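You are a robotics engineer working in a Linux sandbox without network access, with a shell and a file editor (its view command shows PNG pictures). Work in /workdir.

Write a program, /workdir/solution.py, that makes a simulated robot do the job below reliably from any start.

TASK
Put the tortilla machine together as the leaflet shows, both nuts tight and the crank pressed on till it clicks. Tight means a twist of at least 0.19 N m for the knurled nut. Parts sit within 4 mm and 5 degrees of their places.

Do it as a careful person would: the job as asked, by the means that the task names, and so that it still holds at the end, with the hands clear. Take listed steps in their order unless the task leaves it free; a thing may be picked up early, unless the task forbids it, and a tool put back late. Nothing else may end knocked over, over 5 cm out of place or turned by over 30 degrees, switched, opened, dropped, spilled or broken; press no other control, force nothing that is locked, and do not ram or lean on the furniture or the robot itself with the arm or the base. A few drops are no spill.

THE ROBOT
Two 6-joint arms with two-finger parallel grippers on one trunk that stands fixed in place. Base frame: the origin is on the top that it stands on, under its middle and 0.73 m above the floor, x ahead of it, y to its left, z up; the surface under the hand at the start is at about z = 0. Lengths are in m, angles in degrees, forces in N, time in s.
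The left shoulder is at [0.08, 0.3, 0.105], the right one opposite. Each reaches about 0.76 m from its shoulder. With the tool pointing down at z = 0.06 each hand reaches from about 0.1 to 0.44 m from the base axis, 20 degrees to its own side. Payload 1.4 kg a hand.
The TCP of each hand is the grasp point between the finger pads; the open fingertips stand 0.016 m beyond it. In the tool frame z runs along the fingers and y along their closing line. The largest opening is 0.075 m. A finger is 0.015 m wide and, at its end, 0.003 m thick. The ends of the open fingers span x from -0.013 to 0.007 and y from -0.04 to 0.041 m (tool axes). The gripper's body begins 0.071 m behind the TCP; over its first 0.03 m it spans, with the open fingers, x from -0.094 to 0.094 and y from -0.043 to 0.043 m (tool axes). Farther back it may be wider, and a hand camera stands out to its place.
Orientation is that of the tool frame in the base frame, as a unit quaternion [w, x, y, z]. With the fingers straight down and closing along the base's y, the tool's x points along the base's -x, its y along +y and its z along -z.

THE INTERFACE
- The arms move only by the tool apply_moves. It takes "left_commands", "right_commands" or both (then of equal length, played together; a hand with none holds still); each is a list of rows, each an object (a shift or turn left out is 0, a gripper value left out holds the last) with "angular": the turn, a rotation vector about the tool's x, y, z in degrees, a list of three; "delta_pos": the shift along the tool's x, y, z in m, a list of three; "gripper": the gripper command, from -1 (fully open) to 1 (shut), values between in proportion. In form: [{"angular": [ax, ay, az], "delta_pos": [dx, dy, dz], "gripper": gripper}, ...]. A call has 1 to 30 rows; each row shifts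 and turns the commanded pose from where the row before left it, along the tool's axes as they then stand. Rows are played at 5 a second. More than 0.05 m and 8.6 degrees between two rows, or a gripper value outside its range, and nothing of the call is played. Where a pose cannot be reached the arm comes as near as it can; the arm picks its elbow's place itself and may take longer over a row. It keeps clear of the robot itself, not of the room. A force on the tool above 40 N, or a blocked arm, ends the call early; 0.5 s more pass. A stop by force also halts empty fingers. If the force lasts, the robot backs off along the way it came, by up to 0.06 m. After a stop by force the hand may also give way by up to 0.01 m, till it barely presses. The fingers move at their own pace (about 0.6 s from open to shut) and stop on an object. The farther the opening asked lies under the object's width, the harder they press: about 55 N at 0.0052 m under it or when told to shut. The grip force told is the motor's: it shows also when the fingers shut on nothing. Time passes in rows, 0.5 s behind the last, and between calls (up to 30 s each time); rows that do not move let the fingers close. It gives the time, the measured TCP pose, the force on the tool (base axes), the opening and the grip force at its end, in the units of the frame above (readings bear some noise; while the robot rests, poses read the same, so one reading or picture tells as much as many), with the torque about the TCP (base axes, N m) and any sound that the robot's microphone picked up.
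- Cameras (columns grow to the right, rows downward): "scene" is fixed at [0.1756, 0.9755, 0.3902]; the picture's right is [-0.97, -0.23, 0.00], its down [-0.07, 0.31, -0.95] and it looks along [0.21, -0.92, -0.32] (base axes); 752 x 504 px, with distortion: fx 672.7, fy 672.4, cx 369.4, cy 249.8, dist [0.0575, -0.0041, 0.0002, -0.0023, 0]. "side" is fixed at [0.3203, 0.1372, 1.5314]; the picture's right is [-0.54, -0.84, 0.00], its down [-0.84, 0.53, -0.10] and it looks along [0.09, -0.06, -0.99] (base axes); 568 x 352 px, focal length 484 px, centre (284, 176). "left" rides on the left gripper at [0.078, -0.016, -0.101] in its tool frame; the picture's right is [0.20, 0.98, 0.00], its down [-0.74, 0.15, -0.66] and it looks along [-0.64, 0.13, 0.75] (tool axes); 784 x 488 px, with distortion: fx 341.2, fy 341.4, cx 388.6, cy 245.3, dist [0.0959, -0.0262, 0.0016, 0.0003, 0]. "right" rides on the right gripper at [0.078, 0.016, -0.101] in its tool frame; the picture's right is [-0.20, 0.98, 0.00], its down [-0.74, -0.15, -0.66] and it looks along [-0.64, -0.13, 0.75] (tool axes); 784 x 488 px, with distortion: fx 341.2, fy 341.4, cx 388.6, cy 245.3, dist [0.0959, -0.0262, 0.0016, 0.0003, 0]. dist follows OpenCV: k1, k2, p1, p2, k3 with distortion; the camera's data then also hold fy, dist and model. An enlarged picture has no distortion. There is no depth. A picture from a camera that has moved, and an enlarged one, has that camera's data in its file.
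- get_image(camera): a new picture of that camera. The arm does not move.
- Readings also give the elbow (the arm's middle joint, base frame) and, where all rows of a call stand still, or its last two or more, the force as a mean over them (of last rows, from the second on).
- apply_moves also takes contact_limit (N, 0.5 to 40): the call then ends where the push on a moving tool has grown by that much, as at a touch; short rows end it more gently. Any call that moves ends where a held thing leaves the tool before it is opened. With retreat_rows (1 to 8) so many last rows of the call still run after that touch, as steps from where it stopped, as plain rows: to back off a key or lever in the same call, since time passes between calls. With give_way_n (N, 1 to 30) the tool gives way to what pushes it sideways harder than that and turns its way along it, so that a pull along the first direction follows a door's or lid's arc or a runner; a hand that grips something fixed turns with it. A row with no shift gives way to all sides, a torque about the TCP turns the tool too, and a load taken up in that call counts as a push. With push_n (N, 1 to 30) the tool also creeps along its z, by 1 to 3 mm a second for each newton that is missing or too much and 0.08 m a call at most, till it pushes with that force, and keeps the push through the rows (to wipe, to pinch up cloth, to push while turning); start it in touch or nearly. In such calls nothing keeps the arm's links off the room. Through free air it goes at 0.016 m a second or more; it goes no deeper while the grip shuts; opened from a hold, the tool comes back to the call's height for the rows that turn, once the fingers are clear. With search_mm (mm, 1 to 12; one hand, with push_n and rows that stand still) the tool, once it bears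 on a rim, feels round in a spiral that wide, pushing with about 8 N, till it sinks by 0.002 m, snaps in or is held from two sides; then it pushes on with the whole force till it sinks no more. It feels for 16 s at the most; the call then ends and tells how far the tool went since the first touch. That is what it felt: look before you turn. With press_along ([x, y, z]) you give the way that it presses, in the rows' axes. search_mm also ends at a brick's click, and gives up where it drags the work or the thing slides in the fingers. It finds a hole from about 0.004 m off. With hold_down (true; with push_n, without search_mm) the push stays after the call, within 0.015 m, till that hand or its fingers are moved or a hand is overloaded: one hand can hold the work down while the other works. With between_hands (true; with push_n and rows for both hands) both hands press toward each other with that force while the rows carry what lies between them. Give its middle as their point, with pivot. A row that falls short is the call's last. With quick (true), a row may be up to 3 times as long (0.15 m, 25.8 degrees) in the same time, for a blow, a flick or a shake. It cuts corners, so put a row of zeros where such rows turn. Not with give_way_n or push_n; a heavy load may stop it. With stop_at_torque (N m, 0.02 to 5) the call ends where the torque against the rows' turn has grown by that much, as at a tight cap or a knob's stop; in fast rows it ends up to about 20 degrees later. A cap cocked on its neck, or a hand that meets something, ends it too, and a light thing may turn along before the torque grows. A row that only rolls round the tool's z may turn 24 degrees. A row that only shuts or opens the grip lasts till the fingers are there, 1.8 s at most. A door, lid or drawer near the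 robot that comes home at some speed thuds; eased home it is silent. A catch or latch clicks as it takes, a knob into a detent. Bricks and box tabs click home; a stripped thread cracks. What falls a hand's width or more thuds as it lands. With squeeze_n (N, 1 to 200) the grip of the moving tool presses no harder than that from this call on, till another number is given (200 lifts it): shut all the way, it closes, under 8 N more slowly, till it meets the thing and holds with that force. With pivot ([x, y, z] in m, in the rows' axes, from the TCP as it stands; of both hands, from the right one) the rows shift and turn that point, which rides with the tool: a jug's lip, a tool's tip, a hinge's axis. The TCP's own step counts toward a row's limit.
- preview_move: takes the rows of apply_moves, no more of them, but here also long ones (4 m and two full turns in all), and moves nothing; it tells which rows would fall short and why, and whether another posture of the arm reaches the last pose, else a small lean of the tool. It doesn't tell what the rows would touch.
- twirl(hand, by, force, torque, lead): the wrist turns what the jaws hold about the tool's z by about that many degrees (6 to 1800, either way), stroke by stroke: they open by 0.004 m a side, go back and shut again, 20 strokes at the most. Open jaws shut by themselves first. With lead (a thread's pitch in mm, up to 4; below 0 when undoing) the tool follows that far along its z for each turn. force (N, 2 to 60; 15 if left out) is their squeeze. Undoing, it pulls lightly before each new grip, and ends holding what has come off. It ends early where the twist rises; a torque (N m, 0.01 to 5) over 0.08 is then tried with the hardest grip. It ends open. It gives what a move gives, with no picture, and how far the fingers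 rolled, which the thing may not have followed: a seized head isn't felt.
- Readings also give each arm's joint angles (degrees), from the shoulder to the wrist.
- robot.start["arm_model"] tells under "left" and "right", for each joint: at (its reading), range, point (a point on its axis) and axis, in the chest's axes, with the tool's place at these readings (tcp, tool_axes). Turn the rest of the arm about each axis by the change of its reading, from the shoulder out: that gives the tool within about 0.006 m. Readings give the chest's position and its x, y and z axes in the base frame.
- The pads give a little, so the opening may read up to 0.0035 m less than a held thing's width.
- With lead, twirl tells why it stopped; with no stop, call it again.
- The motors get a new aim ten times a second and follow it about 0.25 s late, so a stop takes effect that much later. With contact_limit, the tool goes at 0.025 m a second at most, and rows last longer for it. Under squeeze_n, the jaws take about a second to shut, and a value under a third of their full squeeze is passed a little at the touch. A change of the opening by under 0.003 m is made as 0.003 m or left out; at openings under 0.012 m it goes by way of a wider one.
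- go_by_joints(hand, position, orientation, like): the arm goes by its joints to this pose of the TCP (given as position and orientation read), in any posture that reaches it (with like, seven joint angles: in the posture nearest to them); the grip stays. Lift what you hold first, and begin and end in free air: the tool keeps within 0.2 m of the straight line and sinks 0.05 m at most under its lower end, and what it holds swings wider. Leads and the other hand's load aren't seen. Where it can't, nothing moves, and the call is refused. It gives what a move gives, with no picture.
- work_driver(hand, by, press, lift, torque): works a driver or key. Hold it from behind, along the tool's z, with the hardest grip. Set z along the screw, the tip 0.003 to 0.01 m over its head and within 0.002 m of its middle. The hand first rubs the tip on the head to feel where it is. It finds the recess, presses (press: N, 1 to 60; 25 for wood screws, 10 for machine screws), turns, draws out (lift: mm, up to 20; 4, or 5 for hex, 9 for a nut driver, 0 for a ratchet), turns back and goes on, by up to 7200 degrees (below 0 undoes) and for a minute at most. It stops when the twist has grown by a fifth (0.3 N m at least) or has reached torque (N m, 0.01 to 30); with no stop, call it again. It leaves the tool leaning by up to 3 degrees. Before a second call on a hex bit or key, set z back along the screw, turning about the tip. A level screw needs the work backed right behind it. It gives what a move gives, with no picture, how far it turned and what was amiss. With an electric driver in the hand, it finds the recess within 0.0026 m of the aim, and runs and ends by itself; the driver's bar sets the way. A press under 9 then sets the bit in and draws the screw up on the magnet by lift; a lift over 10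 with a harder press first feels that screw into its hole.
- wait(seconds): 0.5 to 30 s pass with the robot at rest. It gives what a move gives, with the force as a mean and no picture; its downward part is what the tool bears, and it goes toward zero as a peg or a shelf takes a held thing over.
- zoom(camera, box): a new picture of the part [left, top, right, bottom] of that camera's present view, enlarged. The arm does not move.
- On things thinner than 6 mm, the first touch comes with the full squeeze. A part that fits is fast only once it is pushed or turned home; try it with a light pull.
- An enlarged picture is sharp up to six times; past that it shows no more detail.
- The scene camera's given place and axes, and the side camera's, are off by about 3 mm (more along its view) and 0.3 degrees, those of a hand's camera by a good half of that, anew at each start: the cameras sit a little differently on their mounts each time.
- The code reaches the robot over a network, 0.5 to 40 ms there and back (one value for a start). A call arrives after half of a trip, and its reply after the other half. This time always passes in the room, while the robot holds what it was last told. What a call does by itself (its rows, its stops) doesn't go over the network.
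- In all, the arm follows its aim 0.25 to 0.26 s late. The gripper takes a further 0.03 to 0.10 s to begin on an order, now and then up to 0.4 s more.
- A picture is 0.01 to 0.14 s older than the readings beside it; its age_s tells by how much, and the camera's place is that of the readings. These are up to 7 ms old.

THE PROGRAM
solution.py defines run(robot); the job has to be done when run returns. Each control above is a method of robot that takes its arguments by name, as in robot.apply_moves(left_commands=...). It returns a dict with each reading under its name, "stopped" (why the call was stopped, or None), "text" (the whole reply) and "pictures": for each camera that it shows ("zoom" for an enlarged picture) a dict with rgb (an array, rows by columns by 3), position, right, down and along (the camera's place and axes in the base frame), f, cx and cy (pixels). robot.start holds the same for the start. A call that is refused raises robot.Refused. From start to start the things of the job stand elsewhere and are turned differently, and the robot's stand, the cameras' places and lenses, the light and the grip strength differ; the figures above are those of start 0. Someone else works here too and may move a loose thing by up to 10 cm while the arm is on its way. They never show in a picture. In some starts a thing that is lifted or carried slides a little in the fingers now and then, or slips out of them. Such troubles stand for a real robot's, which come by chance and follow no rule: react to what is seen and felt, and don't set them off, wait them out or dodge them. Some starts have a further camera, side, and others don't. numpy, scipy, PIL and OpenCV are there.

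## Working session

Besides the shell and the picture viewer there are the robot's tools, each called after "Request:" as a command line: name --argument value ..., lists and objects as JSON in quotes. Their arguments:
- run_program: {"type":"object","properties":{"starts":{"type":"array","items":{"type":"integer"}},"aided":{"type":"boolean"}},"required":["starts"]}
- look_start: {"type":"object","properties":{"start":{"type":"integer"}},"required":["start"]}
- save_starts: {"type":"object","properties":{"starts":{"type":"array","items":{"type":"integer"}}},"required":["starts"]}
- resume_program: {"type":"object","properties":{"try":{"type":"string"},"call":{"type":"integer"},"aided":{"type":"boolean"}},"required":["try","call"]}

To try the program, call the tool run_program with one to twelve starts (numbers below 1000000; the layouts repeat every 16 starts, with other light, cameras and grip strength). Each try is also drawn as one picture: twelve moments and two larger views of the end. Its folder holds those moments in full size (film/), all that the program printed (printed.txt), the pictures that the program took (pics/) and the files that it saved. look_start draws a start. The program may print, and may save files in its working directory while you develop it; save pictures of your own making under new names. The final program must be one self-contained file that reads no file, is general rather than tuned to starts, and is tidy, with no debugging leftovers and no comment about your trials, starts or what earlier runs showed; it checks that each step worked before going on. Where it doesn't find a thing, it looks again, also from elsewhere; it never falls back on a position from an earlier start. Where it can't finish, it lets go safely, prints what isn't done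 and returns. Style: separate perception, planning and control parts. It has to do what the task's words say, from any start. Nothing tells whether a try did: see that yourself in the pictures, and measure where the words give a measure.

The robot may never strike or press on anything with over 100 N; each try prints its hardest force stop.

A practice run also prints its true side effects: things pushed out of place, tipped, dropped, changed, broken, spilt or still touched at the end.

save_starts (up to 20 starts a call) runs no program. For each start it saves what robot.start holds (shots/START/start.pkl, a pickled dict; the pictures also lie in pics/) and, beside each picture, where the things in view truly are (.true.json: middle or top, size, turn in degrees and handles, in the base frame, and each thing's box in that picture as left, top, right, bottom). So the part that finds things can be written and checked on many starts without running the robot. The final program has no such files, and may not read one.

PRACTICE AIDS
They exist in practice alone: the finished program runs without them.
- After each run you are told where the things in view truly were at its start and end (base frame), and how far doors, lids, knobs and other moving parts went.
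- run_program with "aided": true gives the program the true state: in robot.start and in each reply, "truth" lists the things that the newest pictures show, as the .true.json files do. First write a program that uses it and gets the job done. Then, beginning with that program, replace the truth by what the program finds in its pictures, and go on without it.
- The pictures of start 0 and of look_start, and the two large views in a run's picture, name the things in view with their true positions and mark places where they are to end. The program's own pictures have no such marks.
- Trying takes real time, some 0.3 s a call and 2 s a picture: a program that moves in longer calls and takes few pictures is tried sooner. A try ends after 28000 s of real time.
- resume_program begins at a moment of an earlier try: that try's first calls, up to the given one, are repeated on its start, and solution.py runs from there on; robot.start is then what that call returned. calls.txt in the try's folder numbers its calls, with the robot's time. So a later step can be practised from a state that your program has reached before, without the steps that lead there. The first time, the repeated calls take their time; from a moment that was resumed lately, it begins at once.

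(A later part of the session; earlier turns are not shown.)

```bash
cd /workdir; cat src/a_geom.py src/b_models.py src/c_kin.py
```

```text
"""Assembles the tortilla machine.

The arms' readings are some millimetres and degrees off, so every grasp and every
fit is steered by the hand cameras: solid models of the parts and of the frame are
matched to the edges in the pictures, and the hand is moved by what is left over.
"""
import functools
import itertools

import cv2
import numpy as np
from scipy.spatial import ConvexHull
from scipy.spatial.transform import Rotation

cv2.setNumThreads(1)

MM = 0.001
HANDS = ("left", "right")
EX, EY, EZ = np.eye(3)


# =============================================================================
# Geometry: poses and solids
# =============================================================================

def unit(v):
    v = np.asarray(v, float)
    return v / (np.linalg.norm(v, axis=-1, keepdims=True) + 1e-12)


def pose(position=(0, 0, 0), rotation=None):
    out = np.eye(4)
    out[:3, 3] = position
    if rotation is not None:
        out[:3, :3] = rotation
    return out


def shift(x=0.0, y=0.0, z=0.0):
    return pose((x, y, z))


def turn(x=0.0, y=0.0, z=0.0):
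    """The pose that turns by a rotation vector given in degrees."""
    return pose(rotation=cv2.Rodrigues(np.radians([x, y, z]))[0])


def inverse(t):
    return pose(-t[:3, :3].T @ t[:3, 3], t[:3, :3].T)


def carry(t, points):
    return np.asarray(points) @ t[:3, :3].T + t[:3, 3]


def from_twist(twist):
    """Pose from three shifts (m) and a rotation vector (rad)."""
    return pose(twist[:3], cv2.Rodrigues(np.array(twist[3:], float))[0])


def to_twist(t):
    return np.r_[t[:3, 3], Rotation.from_matrix(t[:3, :3]).as_rotvec()]


def gap(a, b):
    """Distance (m) and angle (degrees) between two poses."""
    twist = to_twist(inverse(a) @ b)
    return np.linalg.norm(twist[:3]), np.degrees(np.linalg.norm(twist[3:]))


def blend(a, b, share):
    out = a @ from_twist(np.r_[0, 0, 0, to_twist(inverse(a) @ b)[3:] * share])
    out[:3, 3] = a[:3, 3] + share * (b[:3, 3] - a[:3, 3])
    return out


def heading(t):
    return np.degrees(np.arctan2(t[1, 0], t[0, 0]))


def spread(*sigmas):
    """Covariance of a twist from three lengths (mm) and three angles (degrees)."""
    return np.diag(np.r_[np.array(sigmas[:3]) * MM, np.radians(sigmas[3:])] ** 2)


def adjoint(t):
    """Maps a twist in the axes of t to the same motion in the outer axes."""
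    rot, (x, y, z) = t[:3, :3], t[:3, 3]
    out = np.zeros((6, 6))
    out[:3, :3] = out[3:, 3:] = rot
    out[:3, 3:] = np.array([[0, -z, y], [z, 0, -x], [-y, x, 0]]) @ rot
    return out


class Solid:
    """A convex solid, given by its corners in millimetres."""

    def __init__(self, corners, tone=None, outline=True):
        self.corners = np.asarray(corners, float) * MM
        self.tone = tone
        self.outline = outline
        hull = ConvexHull(self.corners)
        _, first, face = np.unique(np.round(hull.equations * [1, 1, 1, 10], 4) + 0.0, axis=0,
                                   return_index=True, return_inverse=True)
        self.planes = hull.equations[first]
        self.triangles, self.normals = self.corners[hull.simplices], hull.equations[:, :3]
        self.volume = hull.volume
        self.edges = [(*np.delete(hull.simplices[i], k), face[i], face[j])
                      for i, near in enumerate(hull.neighbors) for k, j in enumerate(near)
                      if i < j and hull.equations[i, :3] @ hull.equations[j, :3] < 0.9999]


def box(xs, ys, zs, *tone, **options):
    return Solid(list(itertools.product(xs, ys, zs)), *tone, **options)


def tapered(layers, *tone, **options):
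    """The hull of level rectangles, each given as (xs, ys, z)."""
    return Solid([(x, y, z) for xs, ys, z in layers for x in xs for y in ys], *tone, **options)


def circle(axis, centre, radius, level, sides):
    angles = np.arange(sides) * 2 * np.pi / sides
    flat = np.c_[np.cos(angles), np.sin(angles)] * radius + centre
    return np.insert(flat, axis, level, axis=1)


def turned(axis, profile, *tone, centre=(0, 0), sides=24, **options):
    """A solid of revolution; its profile lists (level along the axis, radius)."""
    return Solid(np.vstack([circle(axis, centre, r, level, sides) for level, r in profile]), *tone, **options)


class Shape:
    """Solids and the rims of their holes, with points sampled on edges and faces."""

    CREASE = np.cos(np.radians(28))

    def __init__(self, solids, holes=(), spacing=2.5 * MM):
        self.solids = solids
        self.planes = np.vstack([s.planes for s in solids])
        self.starts = np.cumsum([0] + [len(s.planes) for s in solids[:-1]])
        self.corners = np.vstack([s.corners for s in solids])
        self.centre = (self.corners.min(0) + self.corners.max(0)) / 2
        self.half_size = np.ptp(self.corners, axis=0) / 2
        self.radius = np.linalg.norm(self.corners - self.centre, axis=1).max()
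        ends, normals, owner, nodes = [], [], [], []
        for k, solid in enumerate(solids):
            base = sum(map(len, nodes))
            nodes.append(solid.corners)
            for i, j, f, g in solid.edges if solid.outline else ():
                ends.append((base + i, base + j))
                normals.append(solid.planes[[f, g], :3])
                owner.append(k)
        for axis, centre, radius, level, facing in holes:
            base = sum(map(len, nodes))
            nodes.append(circle(axis, centre, radius, level, 24) * MM)
            for i in range(24):
                ends.append((base + i, base + (i + 1) % 24))
                normals.append(np.eye(3)[[axis, axis]] * facing)
                owner.append(-1)
        self.nodes = np.vstack(nodes)
        self._sample(np.array(ends, int).reshape(-1, 2), np.array(normals).reshape(-1, 2, 3),
                     np.array(owner, int), spacing)
        self._sprinkle()

    def _sprinkle(self, count=500):
        triangles = np.vstack([s.triangles for s in self.solids])
        normals = np.vstack([s.normals for s in self.solids])
        tones = np.concatenate([[s.tone or ""] * len(s.triangles) for s in self.solids])
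        areas = np.linalg.norm(np.cross(*(triangles[:, 1:] - triangles[:, :1]).swapaxes(0, 1)), axis=1)
        chance = np.random.default_rng(0)
        picks = chance.choice(len(areas), count, p=areas / areas.sum())
        spots = np.einsum("ij,ijk->ik", chance.dirichlet((1, 1, 1), count), triangles[picks])
        keep = self.depth(spots + 0.3 * MM * normals[picks]) < 0
        self.spots, self.spot_normals, self.spot_tones = spots[keep], normals[picks][keep], tones[picks][keep]

    def _sample(self, ends, normals, owner, spacing):
        length = np.linalg.norm(self.nodes[ends[:, 1]] - self.nodes[ends[:, 0]], axis=1)
        count = np.maximum(np.round(length / spacing), 1).astype(int)
        edge = np.repeat(np.arange(len(ends)), count)
        share = (np.arange(len(edge)) - np.repeat(np.cumsum(count) - count, count) + 0.5) / count[edge]
        a, b = self.nodes[ends[edge, 0]], self.nodes[ends[edge, 1]]
        points = a + share[:, None] * (b - a)
        n1, n2 = normals[edge, 0], normals[edge, 1]
        cosine = np.sum(n1 * n2, axis=1, keepdims=True)
        past1, past2 = unit(n2 - cosine * n1), unit(n1 - cosine * n2)
        probe = 0.15 * MM
        beside1 = self.depth(points + probe * (past1 - 0.3 * n1)) > 0
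        beside2 = self.depth(points + probe * (past2 - 0.3 * n2)) > 0
        outside = self.depth(points + probe * unit(n1 + n2)) > 0
        hole = owner[edge] < 0
        crease = cosine[:, 0] < self.CREASE
        free = ~outside & ~(crease & (beside1 | beside2))
        nook = crease & outside & (beside1 ^ beside2)
        keep = hole | free | nook
        self.points, self.along = points[keep], unit(b - a)[keep]
        self.normal1, self.normal2 = n1[keep], n2[keep]
        self.sharp, self.nook = (crease | hole)[keep], (nook & ~hole)[keep]
        self.owner, self.edge = owner[edge][keep], edge[keep]
        self.ends, self.share = ends[edge][keep], share[keep]
        self.length = (length / count)[edge][keep]

    def depth(self, points):
        """How deep points lie inside the shape; outside, about minus their distance."""
        heights = points @ self.planes[:, :3].T + self.planes[:, 3]
        return -np.maximum.reduceat(heights, self.starts, axis=1).min(axis=1)

    def hides(self, eye, points, grow=-0.12 * MM):
        """Which points the shape hides from the eye, all in its own axes."""
        rays = points - eye
        reach = np.clip(rays @ (self.centre - eye) / np.sum(rays * rays, axis=1), 0, 1)
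        near = np.linalg.norm(eye + reach[:, None] * rays - self.centre, axis=1) < self.radius + abs(grow)
        hidden = np.zeros(len(points), bool)
        if near.any():
            rate = rays[near] @ self.planes[:, :3].T
            rate[np.abs(rate) < 1e-12] = 1e-12
            meet = (grow - self.planes[:, 3] - self.planes[:, :3] @ eye) / rate
            enter = np.maximum.reduceat(np.where(rate < 0, meet, 0.0), self.starts, axis=1)
            leave = np.minimum.reduceat(np.where(rate > 0, meet, 1.0), self.starts, axis=1)
            hidden[near] = (np.maximum(enter, 0.0) < np.minimum(leave, 1.0)).any(axis=1)
        return hidden


# =============================================================================
# Models: the parts (in millimetres) and how the leaflet puts them together
# =============================================================================
# The machine's axes: origin on the table midway between the side walls, x from the
# open front to the back stop, y along the rollers toward the gears, z up.

SIDES = (-1, 1)
WALL_Y, WALL_TOP, SLOT_X, AXLE_Z = 68.4, 105.0, 23.55, 79.8
BAR_TOP, STUD_TOP = 112.8, 123.0


def span(side, a, b):
    return sorted((side * a, side * b))


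def chamfered(xs, ys, z0, z1, cut, length, *tone):
    """A block whose end at z1 is cut back by cut over the given length."""
    inner = [(low + cut, high - cut) for low, high in (xs, ys)]
    return tapered([(xs, ys, z0), (xs, ys, z1 - np.sign(z1 - z0) * length), (*inner, z1)], *tone)


def frame_shape():
    solids = [box((-74.8, 74.8), (-79.2, 104.4), (0, 11.8), "red"), box((58.7, 66.5), (-62.1, 62.1), (11.8, 25.2), "red")]
    for side in SIDES:
        wall = span(side, 62.4, 74.4)
        solids.append(box((-50, 50), wall, (11.8, 74.8), "red"))
        solids += [chamfered(xs, wall, 74.8, WALL_TOP, 0.85, 3.2, "red")
                   for xs in ((-50, -29.35), (-17.8, 17.8), (29.35, 50))]
        solids.append(turned(2, [(WALL_TOP, 2.9), (STUD_TOP - 1, 2.9), (STUD_TOP, 2.1)],
                             centre=(0, side * WALL_Y), sides=16))
        solids.append(box(span(side, 53.9, 60.1), (86.6, 103.5), (11.8, 49.7), "red"))
        solids += [box(span(side, 46.1, 53.9), ys, (11.8, 49.7), "red") for ys in ((86.6, 92.5), (97.7, 103.5))]
    return Shape(solids)


def roller_shape(tone, shaft_end):
    return Shape([turned(1, [(-60, 21.5), (-58.5, 23), (58.5, 23), (60, 21.5)], tone, sides=32),
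                  turned(1, [(shaft_end, 4.2), (shaft_end + 1, 4.95), (78, 4.95)], sides=16),
                  turned(1, [(78, 23.2), (85.5, 23.2)], "brass", sides=20)], spacing=2 * MM)


def cradle_shape():
    ends = [span(side, 63, 72.8) for side in SIDES]
    return Shape([box((-11.9, 11.9), ys, (-27, -5), "wood") for ys in ends]
                 + [box(span(side, 5.7, 11.9), ys, (-5, 3.6), "wood") for ys in ends for side in SIDES])


def bar_shape():
    feet = [chamfered(span(side, 18.55, 28.45), (-5.65, 5.65), 18.9, 0, 0.7, 1.7, "brass") for side in SIDES]
    return Shape([box((-50, 50), (-9, 9), (18.9, 26.7), "steel")] + feet,
                 [(2, (x, 0), 4.0, z, facing) for x in (-40, 0, 40) for z, facing in ((26.7, 1), (18.9, -1))],
                 spacing=1.5 * MM)


def nut_shape():
    return Shape([turned(2, [(4.9, 12.4), (15, 12.4)], "brass", sides=32), turned(2, [(0, 7.05), (4.9, 7.05)], "brass")],
                 [(2, (0, 0), 3.3, 15, 1), (2, (0, 0), 3.3, 0, -1)], spacing=1.2 * MM)


def guard_shape():
    return Shape([box((-53, 53), (-2, 2), (0, 98.6), "yellow"), box((-44.1, 44.1), (-10, -2), (95.1, 98.6), "yellow")],
                 spacing=2 * MM)


def holder_shape():
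    return Shape([box((-34.8, 34.8), span(side, 2.5, 10.6), (0, 24), "wood") for side in SIDES])


def hopper_shape():
    solids = []
    for side in SIDES:
        end, length = span(side, 48.05, 51.05), (-48.05, 48.05)
        solids += [box(span(side, 33.9, 36.9), length, (28, 52), "steel"), box((-36.9, 36.9), end, (28, 52), "steel"),
                   box((-39.8, 39.8), end, (11.1, 28), "steel"),
                   tapered([((-26, 26), end, 11.1), ((-20, 20), end, 2.1)], "steel"),
                   tapered([(span(side, 33.9, 36.9), length, 28), (span(side, 17, 20), length, 2.1)], "steel"),
                   box(span(side, 35, 45), (-74, 74), (8, 11.1), "steel")]
        solids += [turned(2, [(0, 1.8), (1.5, 3), (8, 3)], centre=(side * 40, y), sides=16) for y in (-68.2, 68.2)]
    return Shape(solids, spacing=2 * MM)


def lid_shape():
    return Shape([box((-38, 38), (-52, 52), (7.8, 12), "brown"),
                  chamfered((-33, 33), (-47.3, 47.3), 7.8, 0, 1.5, 1.5, "brown"),
                  turned(2, [(12, 9.85), (24, 9.85)], "brown"),
                  turned(2, [(24, 9.85), (28.3, 12.7), (33.2, 12.3), (34, 11)], "brown")], spacing=2 * MM)


def slide_shape():
    return Shape([box((-62, 62), (-60.5, 60.5), (0, 4), "white"), box((59, 62), (-57.5, 57.5), (4, 10.4), "white"),
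                  chamfered((-61.8, -56), (-19.2, 19.2), 4, 29.5, 1, 1, "black")]
                 + [box((-62, 62), span(side, 57.5, 60.5), (4, 10.4), "white") for side in SIDES], spacing=2 * MM)


def crank_shape():
    """Origin in the mouth of the bore, the arm along x."""
    return Shape([turned(1, [(-26, 10.05), (0, 10.05)], "steel"), box((0, 54), (-25.2, -20.4), (-5.7, 5.7), "steel"),
                  turned(1, [(-26.4, 7), (-20.4, 7)], "brown", centre=(52.2, 0)),
                  turned(1, [(-66, 9), (-65, 10), (-29.4, 10), (-26.4, 7)], "brown", centre=(52.2, 0))],
                 [(1, (0, 0), 5.45, 0, 1)], spacing=1.5 * MM)


def gripper_shape(opening):
    """The fingers and the slide behind them, in the tool's axes."""
    layers = (((-6, 5.8), (0, 2.95), 15.5), ((-27, 7.3), (0, 6.55), -12.1),
              ((-44.3, 7.2), (1.6, 14.6), -31.6), ((-62, 7.5), (2.3, 21.4), -48.5))
    solids = [box((-90, 10), (-60, 60), (-78, -52), outline=False)]
    for side in SIDES:
        half = opening / MM / 2
        placed = [(xs, span(side, half + a, half + b), z) for xs, (a, b), z in layers]
        solids += [tapered(placed[k:k + 2], "black") for k in range(3)]
        solids.append(box((-90, 9.5), span(side, half + 1.3, half + 22.4), (-60, -48.5), outline=False))
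    return Shape(solids, spacing=1.5 * MM)


def at(x=0.0, y=0.0, z=0.0):
    return shift(x * MM, y * MM, z * MM)


class Kind:
    """A kind of part: its shape, the turns that leave it the same, the ways it can lie, and its weight (N)."""

    def __init__(self, name, shape, same=(), lies=(), axis=None, weight=0.0):
        self.name, self.shape, self.axis, self.weight = name, shape, axis, weight
        self.same = [np.eye(4), *same]
        self.rests = [self.resting(way) for way in (np.eye(4), *lies)]
        levers = np.sqrt(np.sum(shape.half_size ** 2) - shape.half_size ** 2)
        about = adjoint(pose(shape.centre))
        self.floor = about @ spread(0.15, 0.15, 0.15, *np.degrees(0.3 * MM / levers)) @ about.T

    def resting(self, way):
        """The pose of the part turned that way, its middle over the origin, on the plane z = 0."""
        middle = carry(way, self.shape.centre)
        return shift(-middle[0], -middle[1], -carry(way, self.shape.corners)[:, 2].min()) @ way


HALF_TURN = [turn(z=180)]
FRAME = Kind("frame", frame_shape())
BOARD = Kind("board", Shape([box((-125, 125), (-150, 150), (0, 8), "wood")], spacing=5 * MM), HALF_TURN)
CRADLE = Kind("cradle", cradle_shape())
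HOLDER = Kind("holder", holder_shape())
WHITE = Kind("white roller", roller_shape("white", -99.5), axis=1, weight=3.0)
BLUE = Kind("blue roller", roller_shape("blue", -77.5), axis=1, weight=3.0)
BAR = Kind("bearing bar", bar_shape(), HALF_TURN, [turn(x=80), turn(x=180)], weight=0.6)
NUT = Kind("nut", nut_shape(), lies=[turn(x=25), turn(x=50), turn(x=85), turn(x=180)], axis=2, weight=0.4)
GUARD = Kind("gear guard", guard_shape(), lies=[turn(x=-90), turn(x=85)], weight=0.6)
HOPPER = Kind("hopper", hopper_shape(), HALF_TURN, [turn(y=79), turn(x=180)], weight=1.8)
LID = Kind("lid", lid_shape(), HALF_TURN, [turn(y=139)], weight=0.4)
SLIDE = Kind("slide", slide_shape(), lies=[turn(y=171)], weight=0.9)
CRANK = Kind("crank", crank_shape(), lies=[turn(x=180)], weight=0.6)

STANDS = {WHITE: CRADLE, BLUE: CRADLE, GUARD: HOLDER}
STORED = {kind: Kind(kind.name, Shape(kind.shape.solids + stand.shape.solids)) for kind, stand in STANDS.items()}


# =============================================================================
# Models: the arms
# =============================================================================

LIMITS = np.array([[-148, 148], [-88, 118], [2, 175], [-88, 88], [2, 178], [-118, 118]], float)
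COMPLIANCE = np.array([0.72, 0.72, 0.72, 5.7, 5.7, 5.7])  # degrees per N m
UPPER_ARM, FOREARM, WRIST, TOOL = 0.264, (0.245, 0.06), 0.074, (0.044, 0.0, 0.1663)


def side_of(hand):
    return 1 if hand == "left" else -1


def other_hand(hand):
    return HANDS[hand == HANDS[0]]


def arm_base(hand):
    return np.array([0.06, 0.3 * side_of(hand), 0.105])


def arm_frames(hand, q):
    """Poses of shoulder, elbow, the two wrist joints and the tool at joint angles q (degrees)."""
    side = side_of(hand)
    shoulder = pose(arm_base(hand)) @ turn(z=-side * q[0]) @ shift(0.02) @ turn(y=q[1])
    elbow = shoulder @ shift(z=UPPER_ARM) @ turn(y=q[2] - 90)
    bend = elbow @ shift(FOREARM[0], 0, FOREARM[1]) @ turn(y=q[3])
    swivel = bend @ shift(WRIST) @ turn(z=side * (q[4] - 90)) @ turn(y=90)
    return shoulder, elbow, bend, swivel, swivel @ turn(z=-side * q[5]) @ shift(*TOOL)


def forward(hand, q):
    return arm_frames(hand, q)[-1]


def joints_for(hand, tools):
    """Joint angles (degrees) for one tool pose or a stack of them; NaN where out of reach."""
    side, axes = side_of(hand), tools[..., :3, :3]
    wrist = tools[..., :3, 3] - axes @ TOOL - arm_base(hand)
    yaw = np.arctan2(wrist[..., 1], wrist[..., 0])
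    cos, sin = np.cos(yaw)[..., None], np.sin(yaw)[..., None]
    ahead = cos * axes[..., 0, :] + sin * axes[..., 1, :]
    across, up = cos * axes[..., 1, :] - sin * axes[..., 0, :], axes[..., 2, :]
    dip = np.arctan2(-up[..., 2], ahead[..., 2])
    reach = np.hypot(wrist[..., 0], wrist[..., 1]) - 0.02 - WRIST * np.cos(dip)
    height = wrist[..., 2] + WRIST * np.sin(dip)
    far = np.hypot(reach, height)
    corner = (UPPER_ARM ** 2 + far ** 2 - np.hypot(*FOREARM) ** 2) / (2 * UPPER_ARM * far)
    lean = np.arctan2(reach, height) - np.arccos(np.where(np.abs(corner) < 0.995, corner, np.nan))
    slope = (np.arctan2(UPPER_ARM * np.cos(lean) - height, reach - UPPER_ARM * np.sin(lean))
             + np.arctan2(FOREARM[1], FOREARM[0]))
    normal = np.sin(dip)[..., None] * ahead + np.cos(dip)[..., None] * up
    roll = np.arctan2(normal[..., 1], -normal[..., 0])
    swing = np.arcsin(np.clip(across[..., 2], -1, 1))
    return np.degrees(np.stack([-side * yaw, lean, slope - lean + np.pi / 2, dip - slope,
                                np.pi / 2 + side * swing, -side * roll], axis=-1))


def slack(q):
    """Degrees left to the nearest joint limit."""
    return np.nan_to_num(np.minimum(q - LIMITS[:, 0], LIMITS[:, 1] - q).min(axis=-1), nan=-99.0)


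def joint_twists(hand, q):
    """The tool's twist, in its own axes, for one degree of each joint."""
    back = inverse(forward(hand, q))
    return np.array([to_twist(back @ forward(hand, q + 0.01 * step)) * 100 for step in np.eye(6)]).T


def yielding(hand, q, point, force):
    """How far (degrees) the joints give way to a force, in the base's axes, on a point in the tool's axes."""
    local = forward(hand, q)[:3, :3].T @ force
    return COMPLIANCE * np.degrees(np.r_[local, np.cross(point, local)] @ joint_twists(hand, q))


def bending(q):
    """How the joints' offsets and their sag under the links' weight add to the angles read."""
    lean, slope, dip = np.moveaxis(np.radians(np.cumsum(q[..., 1:4], axis=-1) - [0, 104, 90]), -1, 0)
    out = np.zeros(q.shape + (11,))
    out[..., :6] = np.eye(6)
    out[..., 1, 6] = np.sin(lean)
    out[..., 1, 7] = out[..., 2, 8] = np.cos(slope)
    out[..., 2, 9] = out[..., 3, 10] = np.cos(dip)
    return out


def read_pose(reading, hand):
    w, x, y, z = reading[hand + "_orientation"]
    return pose(reading[hand + "_position"], Rotation.from_quat([x, y, z, w]).as_matrix())


def camera_pose(picture):
    left, _, right = np.linalg.svd(np.c_[picture["right"], picture["down"], picture["along"]])
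    return pose(picture["position"], left @ right)
```

```bash
cd /workdir; cat src/d_vision.py src/e_world.py
```

```text
# =============================================================================
# Perception: matching a model to one picture
# =============================================================================

DICE = np.random.default_rng(0)

# Hue (degrees in Lab), its spread, and the range of saturation of each coloured tone.
TONES = {"red": (36, 9, 0.68, 2.0), "brown": (44, 12, 0.3, 0.62), "blue": (279, 18, 0.32, 2.0),
         "yellow": (87, 8, 0.6, 2.0), "brass": (78, 16, 0.5, 2.0), "wood": (72, 8, 0.27, 0.48)}


def ramp(values, start, end):
    return np.clip((values - start) / (end - start), 0, 1)


class View:
    """A picture without distortion, and what is read from it."""

    WAYS = 8

    def __init__(self, picture, cast=(1, 1, 1)):
        rgb = picture["rgb"]
        self.height, self.width = rgb.shape[:2]
        self.focus = np.array([picture["f"], picture.get("fy", picture["f"])])
        self.middle = np.array([picture["cx"], picture["cy"]]) - 0.5
        lens = np.array([[self.focus[0], 0, self.middle[0]], [0, self.focus[1], self.middle[1]], [0, 0, 1]])
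        us, vs = cv2.initUndistortRectifyMap(lens, np.array(picture.get("dist", np.zeros(5)), float), None, lens,
                                             (self.width, self.height), cv2.CV_32FC1)
        self.valid = (us > 3) & (us < self.width - 4) & (vs > 3) & (vs < self.height - 4)
        self.valid[:3] = self.valid[-3:] = self.valid[:, :3] = self.valid[:, -3:] = False
        self.rgb = cv2.remap(rgb, us, vs, cv2.INTER_CUBIC, borderMode=cv2.BORDER_REPLICATE)
        balanced = self.rgb.astype(np.float32) / np.float32(255 * np.asarray(cast))
        self.lab = cv2.GaussianBlur(cv2.cvtColor(balanced.clip(0, 1), cv2.COLOR_RGB2Lab), (0, 0), 0.7)
        self.maps = {}

    def pixels(self, points):
        return points[..., :2] / np.maximum(points[..., 2:], 1e-3) * self.focus + self.middle

    def cells(self, points):
        """Row and column of points in the camera's axes; points outside fall on the border."""
        uv = self.pixels(points) + 0.5
        return (np.clip(uv[..., 1], 0, self.height - 1).astype(np.intp),
                np.clip(uv[..., 0], 0, self.width - 1).astype(np.intp))

    def tone(self, name):
        """How well each pixel fits a tone, from 0 to 1."""
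        if name not in self.maps:
            light, a, b = cv2.split(cv2.GaussianBlur(self.lab, (0, 0), 0.8))
            saturation = np.hypot(a, b) / (light + 16)
            hue = np.degrees(np.arctan2(b, a))
            if name in TONES:
                middle, width, low, high = TONES[name]
                off = np.abs((hue - middle + 180) % 360 - 180)
                fits = (ramp(off, 2 * width, width) * ramp(saturation, low - 0.1, low)
                        * ramp(saturation, high + 0.1, high))
            else:
                green = ramp(-a / (light + 16), 0.05, 0.1)
                grey = ramp(saturation, 0.33, 0.22) * (1 - green)
                fits = {"white": grey * ramp(light, 25, 40), "steel": grey * ramp(light, 12, 22),
                        "black": ramp(light, 40, 28)}[name]
            self.maps[name] = fits.astype(np.float32)
        return self.maps[name]

    def slope(self):
        return np.hypot(*(cv2.Sobel(self.lab[..., 0], cv2.CV_32F, *order, scale=1 / 8) for order in ((1, 0), (0, 1))))

    def edge_map(self, reach):
        """For each way an edge can run, whether one runs that way within reach pixels."""
        if reach not in self.maps:
            dx, dy = (cv2.Sobel(self.lab, cv2.CV_32F, *order, scale=1 / 8) for order in ((1, 0), (0, 1)))
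            xx, yy, xy = (cv2.GaussianBlur(np.sum(m, axis=2), (0, 0), 1.2) for m in (dx * dx, dy * dy, dx * dy))
            power = np.hypot(xx - yy, 2 * xy)
            way = np.arctan2(2 * xy, xx - yy) + np.pi
            layers = []
            for k in range(self.WAYS):
                layer = power / (power + 3) * ramp(np.cos(way - 2 * np.pi * k / self.WAYS), 0.55, 0.9)
                layer = cv2.dilate(layer.astype(np.float32), np.ones((reach | 1, reach | 1), np.uint8))
                layers.append(cv2.GaussianBlur(layer, (0, 0), reach / 3))
            layers = np.array(layers)
            self.maps[reach] = layers - 0.7 * layers.mean(axis=0)
        return self.maps[reach]

    def free_of(self, covers):
        """The pixels that none of the shapes, given with their poses before the camera, covers."""
        mask = np.zeros((self.height, self.width), np.uint8)
        for shape, place in covers:
            for solid in shape.solids:
                corners = carry(place, solid.corners)
                if corners[:, 2].max() > 0.01:
                    corners[:, 2] = np.maximum(corners[:, 2], 0.005)
                    cv2.fillConvexPoly(mask, cv2.convexHull(np.round(self.pixels(corners)).astype(np.int32)), 1)
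        return self.valid & (cv2.dilate(mask, np.ones((5, 5), np.uint8)) == 0)


def facing_edges(shape, eye):
    rays = eye - shape.points
    first, second = np.sum(rays * shape.normal1, axis=1) > 0, np.sum(rays * shape.normal2, axis=1) > 0
    return np.flatnonzero(np.where(shape.sharp, first | second, first ^ second))


def facing_spots(shape, eye):
    """Spots of a known tone that face the eye; polished steel shows its tone on top alone."""
    facing = np.sum(unit(eye - shape.spots) * shape.spot_normals, axis=1) > 0.2
    mirror = (shape.spot_tones == "steel") & (shape.spot_normals[:, 2] < 0.5)
    return np.flatnonzero(facing & ~mirror & (shape.spot_tones != ""))


def in_sight(view, shape, place, points, covers):
    """Which of the shape's points the picture shows."""
    seen = carry(place, points)
    shown = (seen[:, 2] > 0.02) & view.valid[view.cells(seen)]
    shown[shown] = ~shape.hides(inverse(place)[:3, 3], points[shown])
    for other, where, grow in covers:
        back = inverse(where)
        shown[shown] = ~other.hides(back[:3, 3], carry(back, seen[shown]), grow)
    return shown


class Edges:
    """The model's visible edges at one pose, and the picture's contrast across each."""

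    def __init__(self, view, shape, place, covers, reach):
        chosen = facing_edges(shape, inverse(place)[:3, 3])
        seen = carry(place, shape.points[chosen])
        step = view.pixels(seen + shape.length[chosen, None] * shape.along[chosen] @ place[:3, :3].T) - view.pixels(seen)
        size = np.minimum(np.linalg.norm(step, axis=1), 12)
        keep = np.diff(np.floor(np.r_[0, np.cumsum(size)] / 3)) > 0
        keep[keep] = in_sight(view, shape, place, shape.points[chosen[keep]], covers)
        chosen, seen, along = chosen[keep], seen[keep], unit(step[keep])
        self.reach, self.size, self.pixels = reach, np.maximum(size[keep], 3), view.pixels(seen)
        across = np.c_[-along[:, 1], along[:, 0]]
        rate = np.c_[across, -np.sum(across * seen[:, :2], axis=1) / seen[:, 2]] * view.focus[0] / seen[:, 2:]
        rate = rate @ place[:3, :3]
        self.rates = np.c_[rate, np.cross(shape.points[chosen], rate)]
        if len(chosen):
            line = self.pixels[:, None] + np.arange(-reach - 1, reach + 2)[None, :, None] * across[:, None]
            strips = [cv2.remap(view.lab, (line + aside * along[:, None]).astype(np.float32), None, cv2.INTER_LINEAR,
                                borderMode=cv2.BORDER_REPLICATE) for aside in (-1.5, 0, 1.5)]
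            profile = sum(strips) / 3
            contrast = np.linalg.norm(profile[:, 2:] - profile[:, :-2], axis=2) / 2
            lengthwise = np.linalg.norm(strips[2] - strips[0], axis=2)[:, 1:-1] / 3
            self.contrast = contrast * ramp(lengthwise / (contrast + 0.5), 0.6, 0.25)
            before, here, after = contrast[:, :-2], contrast[:, 1:-1], contrast[:, 2:]
            peak = (here > before) & (here >= after) & (here > 0.8)
            self.offsets = (np.arange(1 - reach, reach)
                            + peak * 0.5 * (before - after) / np.minimum(before - 2 * here + after, -1e-6))
            self.strength = peak * np.minimum(self.contrast[:, 1:-1] / 3, 1.5) ** 1.5

    def best_twist(self, start, cov):
        """Tries twists at random, ever nearer to the best, for the one that lies on most contrast."""
        some = np.arange(0, len(self.rates), max(1, len(self.rates) // 250))
        merit = np.minimum(self.contrast[some] / 3, 1)
        merit -= merit.mean(axis=1, keepdims=True)
        best = start
        for k in range(6):
            soft = cv2.GaussianBlur(merit, (0, 1), max(0.7, self.reach / 10 * 0.7 ** k), sigmaY=0.01)
            soft[:, [0, -1]] = 0
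            twists = best + DICE.normal(size=(1200, 6)) @ np.linalg.cholesky(cov + 1e-14 * np.eye(6)).T
            twists[0] = best
            cells = np.clip(twists @ self.rates[some].T + self.reach + 0.5, 0, 2 * self.reach).astype(np.intp)
            order = np.argsort(-soft[np.arange(len(some)), cells].mean(axis=1))[:40]
            best, cov = twists[order[0]], 0.8 * np.cov(twists[order].T) + 0.05 * cov
        return best

    def pair(self, twist, blur, aside=0.0):
        """The offset of the picture's edge that goes with each sample, and the trust in it."""
        pull = self.strength * np.exp(-0.5 * ((self.offsets - (self.rates @ twist + aside)[:, None]) / blur) ** 2)
        total = pull.sum(axis=1)
        nearest = self.offsets[np.arange(len(pull)), pull.argmax(axis=1)]
        offsets = nearest if blur < 1.6 else (pull * self.offsets).sum(axis=1) / (total + 1e-9)
        return offsets, total / (total + 0.15)


class Match:
    """A fitted pose before the camera, what the edges tell about it, and how well they fit."""

    def __init__(self, place, knowledge=np.zeros((6, 6))):
        self.place, self.knowledge, self.pull = place, knowledge, np.zeros(6)
        self.support = self.tint = self.clutter = self.length = 0.0
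        self.taken = False

    @property
    def merit(self):
        return self.support * ramp(self.tint, -0.1, 0.75) * ramp(self.clutter, 1.5, 0.1) * ramp(self.length, 10, 50)


def match(view, shape, guess, cov, covers=()):
    """Fits the shape's edges to the picture, from a guess with the given covariance."""
    prior, place, reach = np.linalg.inv(cov), guess, None
    edges = Edges(view, shape, place, covers, 2)
    if len(edges.size) < 8:
        return Match(guess)
    widest = int(np.clip(2.8 * np.sqrt(np.mean(np.sum(edges.rates @ cov * edges.rates, axis=1))), 6, 56))
    for reach in sorted({widest, max(widest // 2, 5), max(widest // 4, 5), 4}, reverse=True) + [4]:
        edges = Edges(view, shape, place, covers, reach)
        if len(edges.size) < 8:
            return Match(guess)
        rates, moved, twist = edges.rates, to_twist(inverse(guess) @ place), np.zeros(6)
        if reach > 7:
            twist = edges.best_twist(twist, np.linalg.inv(prior + rates.T @ rates / len(rates) / (reach / 3.5) ** 2))
        for blur in np.geomspace(max(reach / 7, 1.3), max(reach / 12, 0.8), 5):
            offsets, trust = edges.pair(twist, blur)
            weights = trust * edges.size / 8 / blur ** 2
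            knowledge = rates.T @ (rates * weights[:, None])
            twist = np.linalg.solve(knowledge + prior, rates.T @ (weights * offsets) - prior @ moved)
        place = place @ from_twist(twist)
    found = Match(place)
    found.knowledge, found.pull = knowledge, rates.T @ (weights * (offsets - rates @ twist))
    found.support = np.average(edges.pair(twist, 0.7)[1], weights=edges.size)
    found.length = edges.size.sum()
    spots = facing_spots(shape, inverse(place)[:3, 3])
    spots = spots[in_sight(view, shape, place, shape.spots[spots], covers)]
    rows, columns = view.cells(carry(place, shape.spots[spots]))
    fits = [view.tone(name)[row, column] for name, row, column in zip(shape.spot_tones[spots], rows, columns)]
    found.tint = np.mean(fits) if len(fits) > 3 else 0.6
    inner = np.linalg.norm(np.c_[columns, rows][:, None] - edges.pixels, axis=2).min(axis=1, initial=99) > 3.5
    found.clutter = np.sum(ramp(view.slope[rows, columns][inner], 2, 4)) / (inner.sum() + 3)
    return found


@functools.lru_cache(maxsize=None)
def sketch(shape, bearing, rise, edge_count=56, spot_count=16):
    """A few edge samples and spots that show when the shape is seen from that direction."""
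    bearing, rise = np.radians([bearing, rise])
    eye = shape.centre + 0.3 * np.array([np.cos(bearing) * np.cos(rise), np.sin(bearing) * np.cos(rise), np.sin(rise)])
    edges, spots = facing_edges(shape, eye), facing_spots(shape, eye)
    edges, spots = edges[~shape.hides(eye, shape.points[edges])], spots[~shape.hides(eye, shape.spots[spots])]
    if not len(spots):
        spots = np.flatnonzero(shape.spot_tones != "")
    lengths = np.cumsum(shape.length[edges])
    return (edges[np.searchsorted(lengths, (np.arange(edge_count) + 0.5) / edge_count * lengths[-1])],
            spots[np.arange(spot_count) * len(spots) // spot_count])


def scan(view, camera, kind, rest, area, free, count=3):
    """The likeliest places on the table for a part lying that way, by its tones and edges."""
    shape, back = kind.shape, inverse(camera)
    step = float(np.clip(shape.radius / 13, 2.5 * MM, 10 * MM))
    grid = np.stack(np.meshgrid(*(np.arange(*ends, step) for ends in area), [4 * MM]), axis=-1).reshape(-1, 3)
    names, counts = np.unique(shape.spot_tones[shape.spot_tones != ""], return_counts=True)
    tones = np.array([np.where(free, view.tone(name), np.nan) for name in names])
    tone_of = np.searchsorted(names, shape.spot_tones).clip(0, len(names) - 1)
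    middles = carry(back, grid + carry(rest, shape.centre))
    near = max(3, int(0.8 * shape.radius * view.focus[0] / 0.3)) | 1
    hint = cv2.blur(np.nan_to_num(tones[counts.argmax()]), (near, near))[view.cells(middles)]
    inside = np.all(np.abs(view.pixels(middles) - view.middle) < view.middle + near / 2, axis=1)
    grid = grid[inside & (hint > 0.04) & (middles[:, 2] > 0.04) & (np.linalg.norm(middles, axis=1) < 0.52)]
    edges = np.where(free, view.edge_map(max(3, int(1.3 * step * view.focus[0] / 0.3))), np.nan)
    round_one = kind.axis is not None and abs(rest[2, kind.axis]) > 0.99
    sweep = 360 / len(kind.same) if abs(rest[2, 2]) > 0.99 else 360
    found = []
    for yaw in [0] if round_one else np.linspace(0, sweep, int(np.radians(sweep) * shape.radius / step / 1.7), False):
        way = turn(z=yaw) @ rest
        rays = unit((camera[:3, 3] - grid - carry(way, shape.centre)) @ way[:3, :3])
        codes = (np.round(np.degrees(np.arctan2(rays[:, 1], rays[:, 0])) / 15) * 100
                 + np.round(np.degrees(np.arcsin(rays[:, 2])) / 15) + 50).astype(int)
        codes, which = np.unique(codes, return_inverse=True)
        if not len(codes):
            continue
        sketches = [sketch(shape, code // 100 * 15, (code % 100 - 50) * 15) for code in codes]
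        origins, before = (grid @ back[:3, :3].T).astype(np.float32), back @ way
        spots = np.array([s[1] for s in sketches])[which]
        tint = seen_mean(tones[(tone_of[spots], *view.cells(carry(before, shape.spots)[spots] + origins[:, None]))])
        good = np.flatnonzero(tint > 0.4)
        samples = np.array([s[0] for s in sketches])[which[good]]
        seen = carry(before, shape.points)[samples] + origins[good, None]
        along = (shape.along @ before[:3, :3].T)[samples]
        run = along[..., :2] - seen[..., :2] * along[..., 2:] / seen[..., 2:]
        ways = np.round(np.arctan2(run[..., 1], run[..., 0]) / np.pi * View.WAYS).astype(np.intp) % View.WAYS
        scores = seen_mean(edges[(ways, *view.cells(seen))]) * ramp(tint[good], 0.1, 0.8)
        found += [(scores[k], pose(grid[good[k]]) @ way) for k in np.argsort(-scores)[:60]]
    best = []
    for score, place in sorted(found, key=lambda entry: -entry[0]):
        if score > 0.12 and len(best) < count and not any(alike(kind, place, other) for _, other in best):
            best.append((score, place))
    return best


def seen_mean(values):
    """The mean of each row over the samples in sight; rows that are largely hidden count less."""
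    shown = np.isfinite(values).sum(axis=1)
    return np.nansum(values, axis=1) / np.maximum(shown, 0.6 * values.shape[1])


def alike(kind, a, b, leeway=1.0):
    apart = np.linalg.norm(carry(a, kind.shape.centre) - carry(b, kind.shape.centre))
    return (apart < leeway * (0.2 * kind.shape.radius + 5 * MM)
            and gap(nearest_twin(kind, a, b), b)[1] < 20 * leeway)


# =============================================================================
# Perception: where arms, cameras and things are believed to be
# =============================================================================

class Body:
    """Something with an uncertain place in its parent's axes (no parent: the base frame)."""

    def __init__(self, cells, place, parent=None, kind=None):
        self.cells, self.place, self.parent, self.kind = cells, place, parent, kind

    @property
    def pose(self):
        return self.place if self.parent is None else self.parent.pose @ self.place

    def rates(self, size):
        """The body's twist for a change of each of the filter's values."""
        out = np.zeros((6, size)) if self.parent is None else adjoint(inverse(self.place)) @ self.parent.rates(size)
        out[:, self.cells] += np.eye(6)
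        return out

    def correct(self, change):
        self.place = self.place @ from_twist(change[self.cells])


class Tool(Body):
    """A hand: its reading, bent by the joints' offsets and sag, shifted, and a small rest that drifts."""

    REST, PLAY = spread(1.2, 1.2, 1.2, 0.3, 0.3, 0.3), spread(0.3, 0.3, 0.3, 0.08, 0.08, 0.08)
    BEND, OFFSET = np.diag([1.0, 1.0, 1.0, 9.0, 9.0, 9.0] + [0.5] * 5), np.eye(3) * (15 * MM) ** 2

    def __init__(self, hand, extend, reading):
        super().__init__(extend(self.REST), np.eye(4))
        self.hand, self.opening = hand, reading[hand + "_opening"]
        self.bend, self.bend_cells = np.zeros(11), extend(self.BEND)
        self.offset, self.offset_cells = np.zeros(3), extend(self.OFFSET)
        self.q = joints_for(hand, read_pose(reading, hand))

    @property
    def pose(self):
        return self.pose_at(self.q)

    def true_joints(self, q):
        return q + bending(q) @ self.bend

    def pose_at(self, q):
        return pose(self.offset) @ forward(self.hand, self.true_joints(q)) @ self.place

    def joints_at(self, tools):
        """The joint readings at which the tool truly has that pose, or those poses."""
        true = joints_for(self.hand, pose(-self.offset) @ tools @ inverse(self.place))
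        return true - bending(true - bending(true) @ self.bend) @ self.bend

    def rates(self, size):
        out = super().rates(size)
        out[:, self.bend_cells] = joint_twists(self.hand, self.true_joints(self.q)) @ bending(self.q)
        out[:3, self.offset_cells] = self.pose[:3, :3].T
        return out

    def correct(self, change):
        super().correct(change)
        self.bend, self.offset = self.bend + change[self.bend_cells], self.offset + change[self.offset_cells]


class World:
    """A Kalman filter over both arms, their cameras and all things found."""

    FLOOR = spread(0.15, 0.15, 0.15, 0.12, 0.12, 0.12)

    def __init__(self, start):
        self.cov, self.bodies, self.things = np.zeros((0, 0)), [], []
        self.tools, self.cameras, self.told_mounts = {}, {}, {}
        for hand in HANDS:
            tool = Tool(hand, self.extend, start)
            mount = inverse(read_pose(start, hand)) @ camera_pose(start["pictures"][hand])
            self.tools[hand], self.told_mounts[hand] = tool, mount
            self.cameras[hand] = Body(self.extend(spread(1.5, 1.5, 2, 0.2, 0.2, 0.2)), mount, tool)
            self.bodies += [tool, self.cameras[hand]]
            self.learn(None, tool, Match(tool.pose, np.linalg.inv(spread(4, 4, 4, 30, 30, 30))))

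    def extend(self, cov):
        old = len(self.cov)
        self.cov = np.pad(self.cov, (0, len(cov)))
        self.cov[old:, old:] = cov
        return slice(old, len(self.cov))

    def add(self, kind, place, cov, parent=None):
        thing = Body(self.extend(cov), place, parent, kind)
        self.bodies.append(thing)
        self.things.append(thing)
        return thing

    def forget(self, thing):
        self.things = [other for other in self.things if thing not in (other, other.parent)]

    def all(self, kind):
        return [thing for thing in self.things if thing.kind is kind]

    def load(self, hand):
        return next((thing for thing in self.things if thing.parent is self.tools[hand]), None)

    def follow(self, hand, read):
        """Takes over a tool's pose as read; what was learnt of the hand's rest fades as it moves."""
        tool, q = self.tools[hand], joints_for(hand, read)
        if np.isnan(q).any():
            return
        travel = np.linalg.norm(q - tool.q)
        kept = np.exp(-(travel / 45) ** 1.5)
        tool.q, tool.place = q, from_twist(to_twist(tool.place) * kept)
        self.cov[tool.cells] *= kept
        self.cov[:, tool.cells] *= kept
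        self.loosen(tool, (1 - kept ** 2) * Tool.REST + min(travel / 0.5, 1) ** 2 * Tool.PLAY)

    def follow_reply(self, reply):
        for hand, tool in self.tools.items():
            self.follow(hand, read_pose(reply, hand))
            tool.opening = reply[hand + "_opening"]

    def follow_picture(self, hand, picture):
        self.follow(hand, camera_pose(picture) @ inverse(self.told_mounts[hand]))

    def loosen(self, body, cov):
        self.cov[body.cells, body.cells] += cov

    def reset(self, thing, place, cov, parent=None):
        thing.place, thing.parent = place, parent
        self.cov[thing.cells] = 0
        self.cov[:, thing.cells] = 0
        self.loosen(thing, cov)

    def attach(self, thing, parent):
        """Lets the thing go with another parent from where it is now."""
        place, rates = self.between(parent, thing)
        change = np.eye(len(self.cov))
        change[thing.cells] = rates
        thing.place, thing.parent, self.cov = place, parent, change @ self.cov @ change.T

    def between(self, outer, inner):
        """The pose of one body in the axes of another, and its rates."""
        if outer is None:
            return inner.pose, inner.rates(len(self.cov))
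        place = inverse(outer.pose) @ inner.pose
        return place, inner.rates(len(self.cov)) - adjoint(inverse(place)) @ outer.rates(len(self.cov))

    def doubt(self, outer, inner):
        rates = self.between(outer, inner)[1]
        return rates @ self.cov @ rates.T

    def surprise(self, outer, inner, found):
        """How many standard deviations a match lies from what was expected."""
        off = to_twist(inverse(self.between(outer, inner)[0]) @ found.place)
        weight = self._terms(outer, inner, found)[1]
        return np.sqrt(abs(off @ np.linalg.solve(np.eye(6) + weight @ self.doubt(outer, inner), weight @ off)))

    def learn(self, outer, inner, found):
        """Takes in a measured pose of one body in the axes of another."""
        total = np.zeros(len(self.cov))
        for _ in range(3):
            rates, weight, pull = self._terms(outer, inner, found)
            gain = self.cov @ rates.T @ np.linalg.inv(np.eye(6) + weight @ rates @ self.cov @ rates.T)
            change = gain @ (pull + weight @ rates @ total) - total
            total += change
            for body in self.bodies:
                body.correct(change)
        self.cov = self.cov - gain @ weight @ rates @ self.cov
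        self.cov = (self.cov + self.cov.T) / 2

    def _terms(self, outer, inner, found):
        place, rates = self.between(outer, inner)
        soften = np.linalg.inv(np.eye(6) + found.knowledge @ (self.FLOOR if inner.kind is None else inner.kind.floor))
        off = to_twist(inverse(place) @ found.place)
        return rates, soften @ found.knowledge, soften @ (found.knowledge @ off + found.pull)
```

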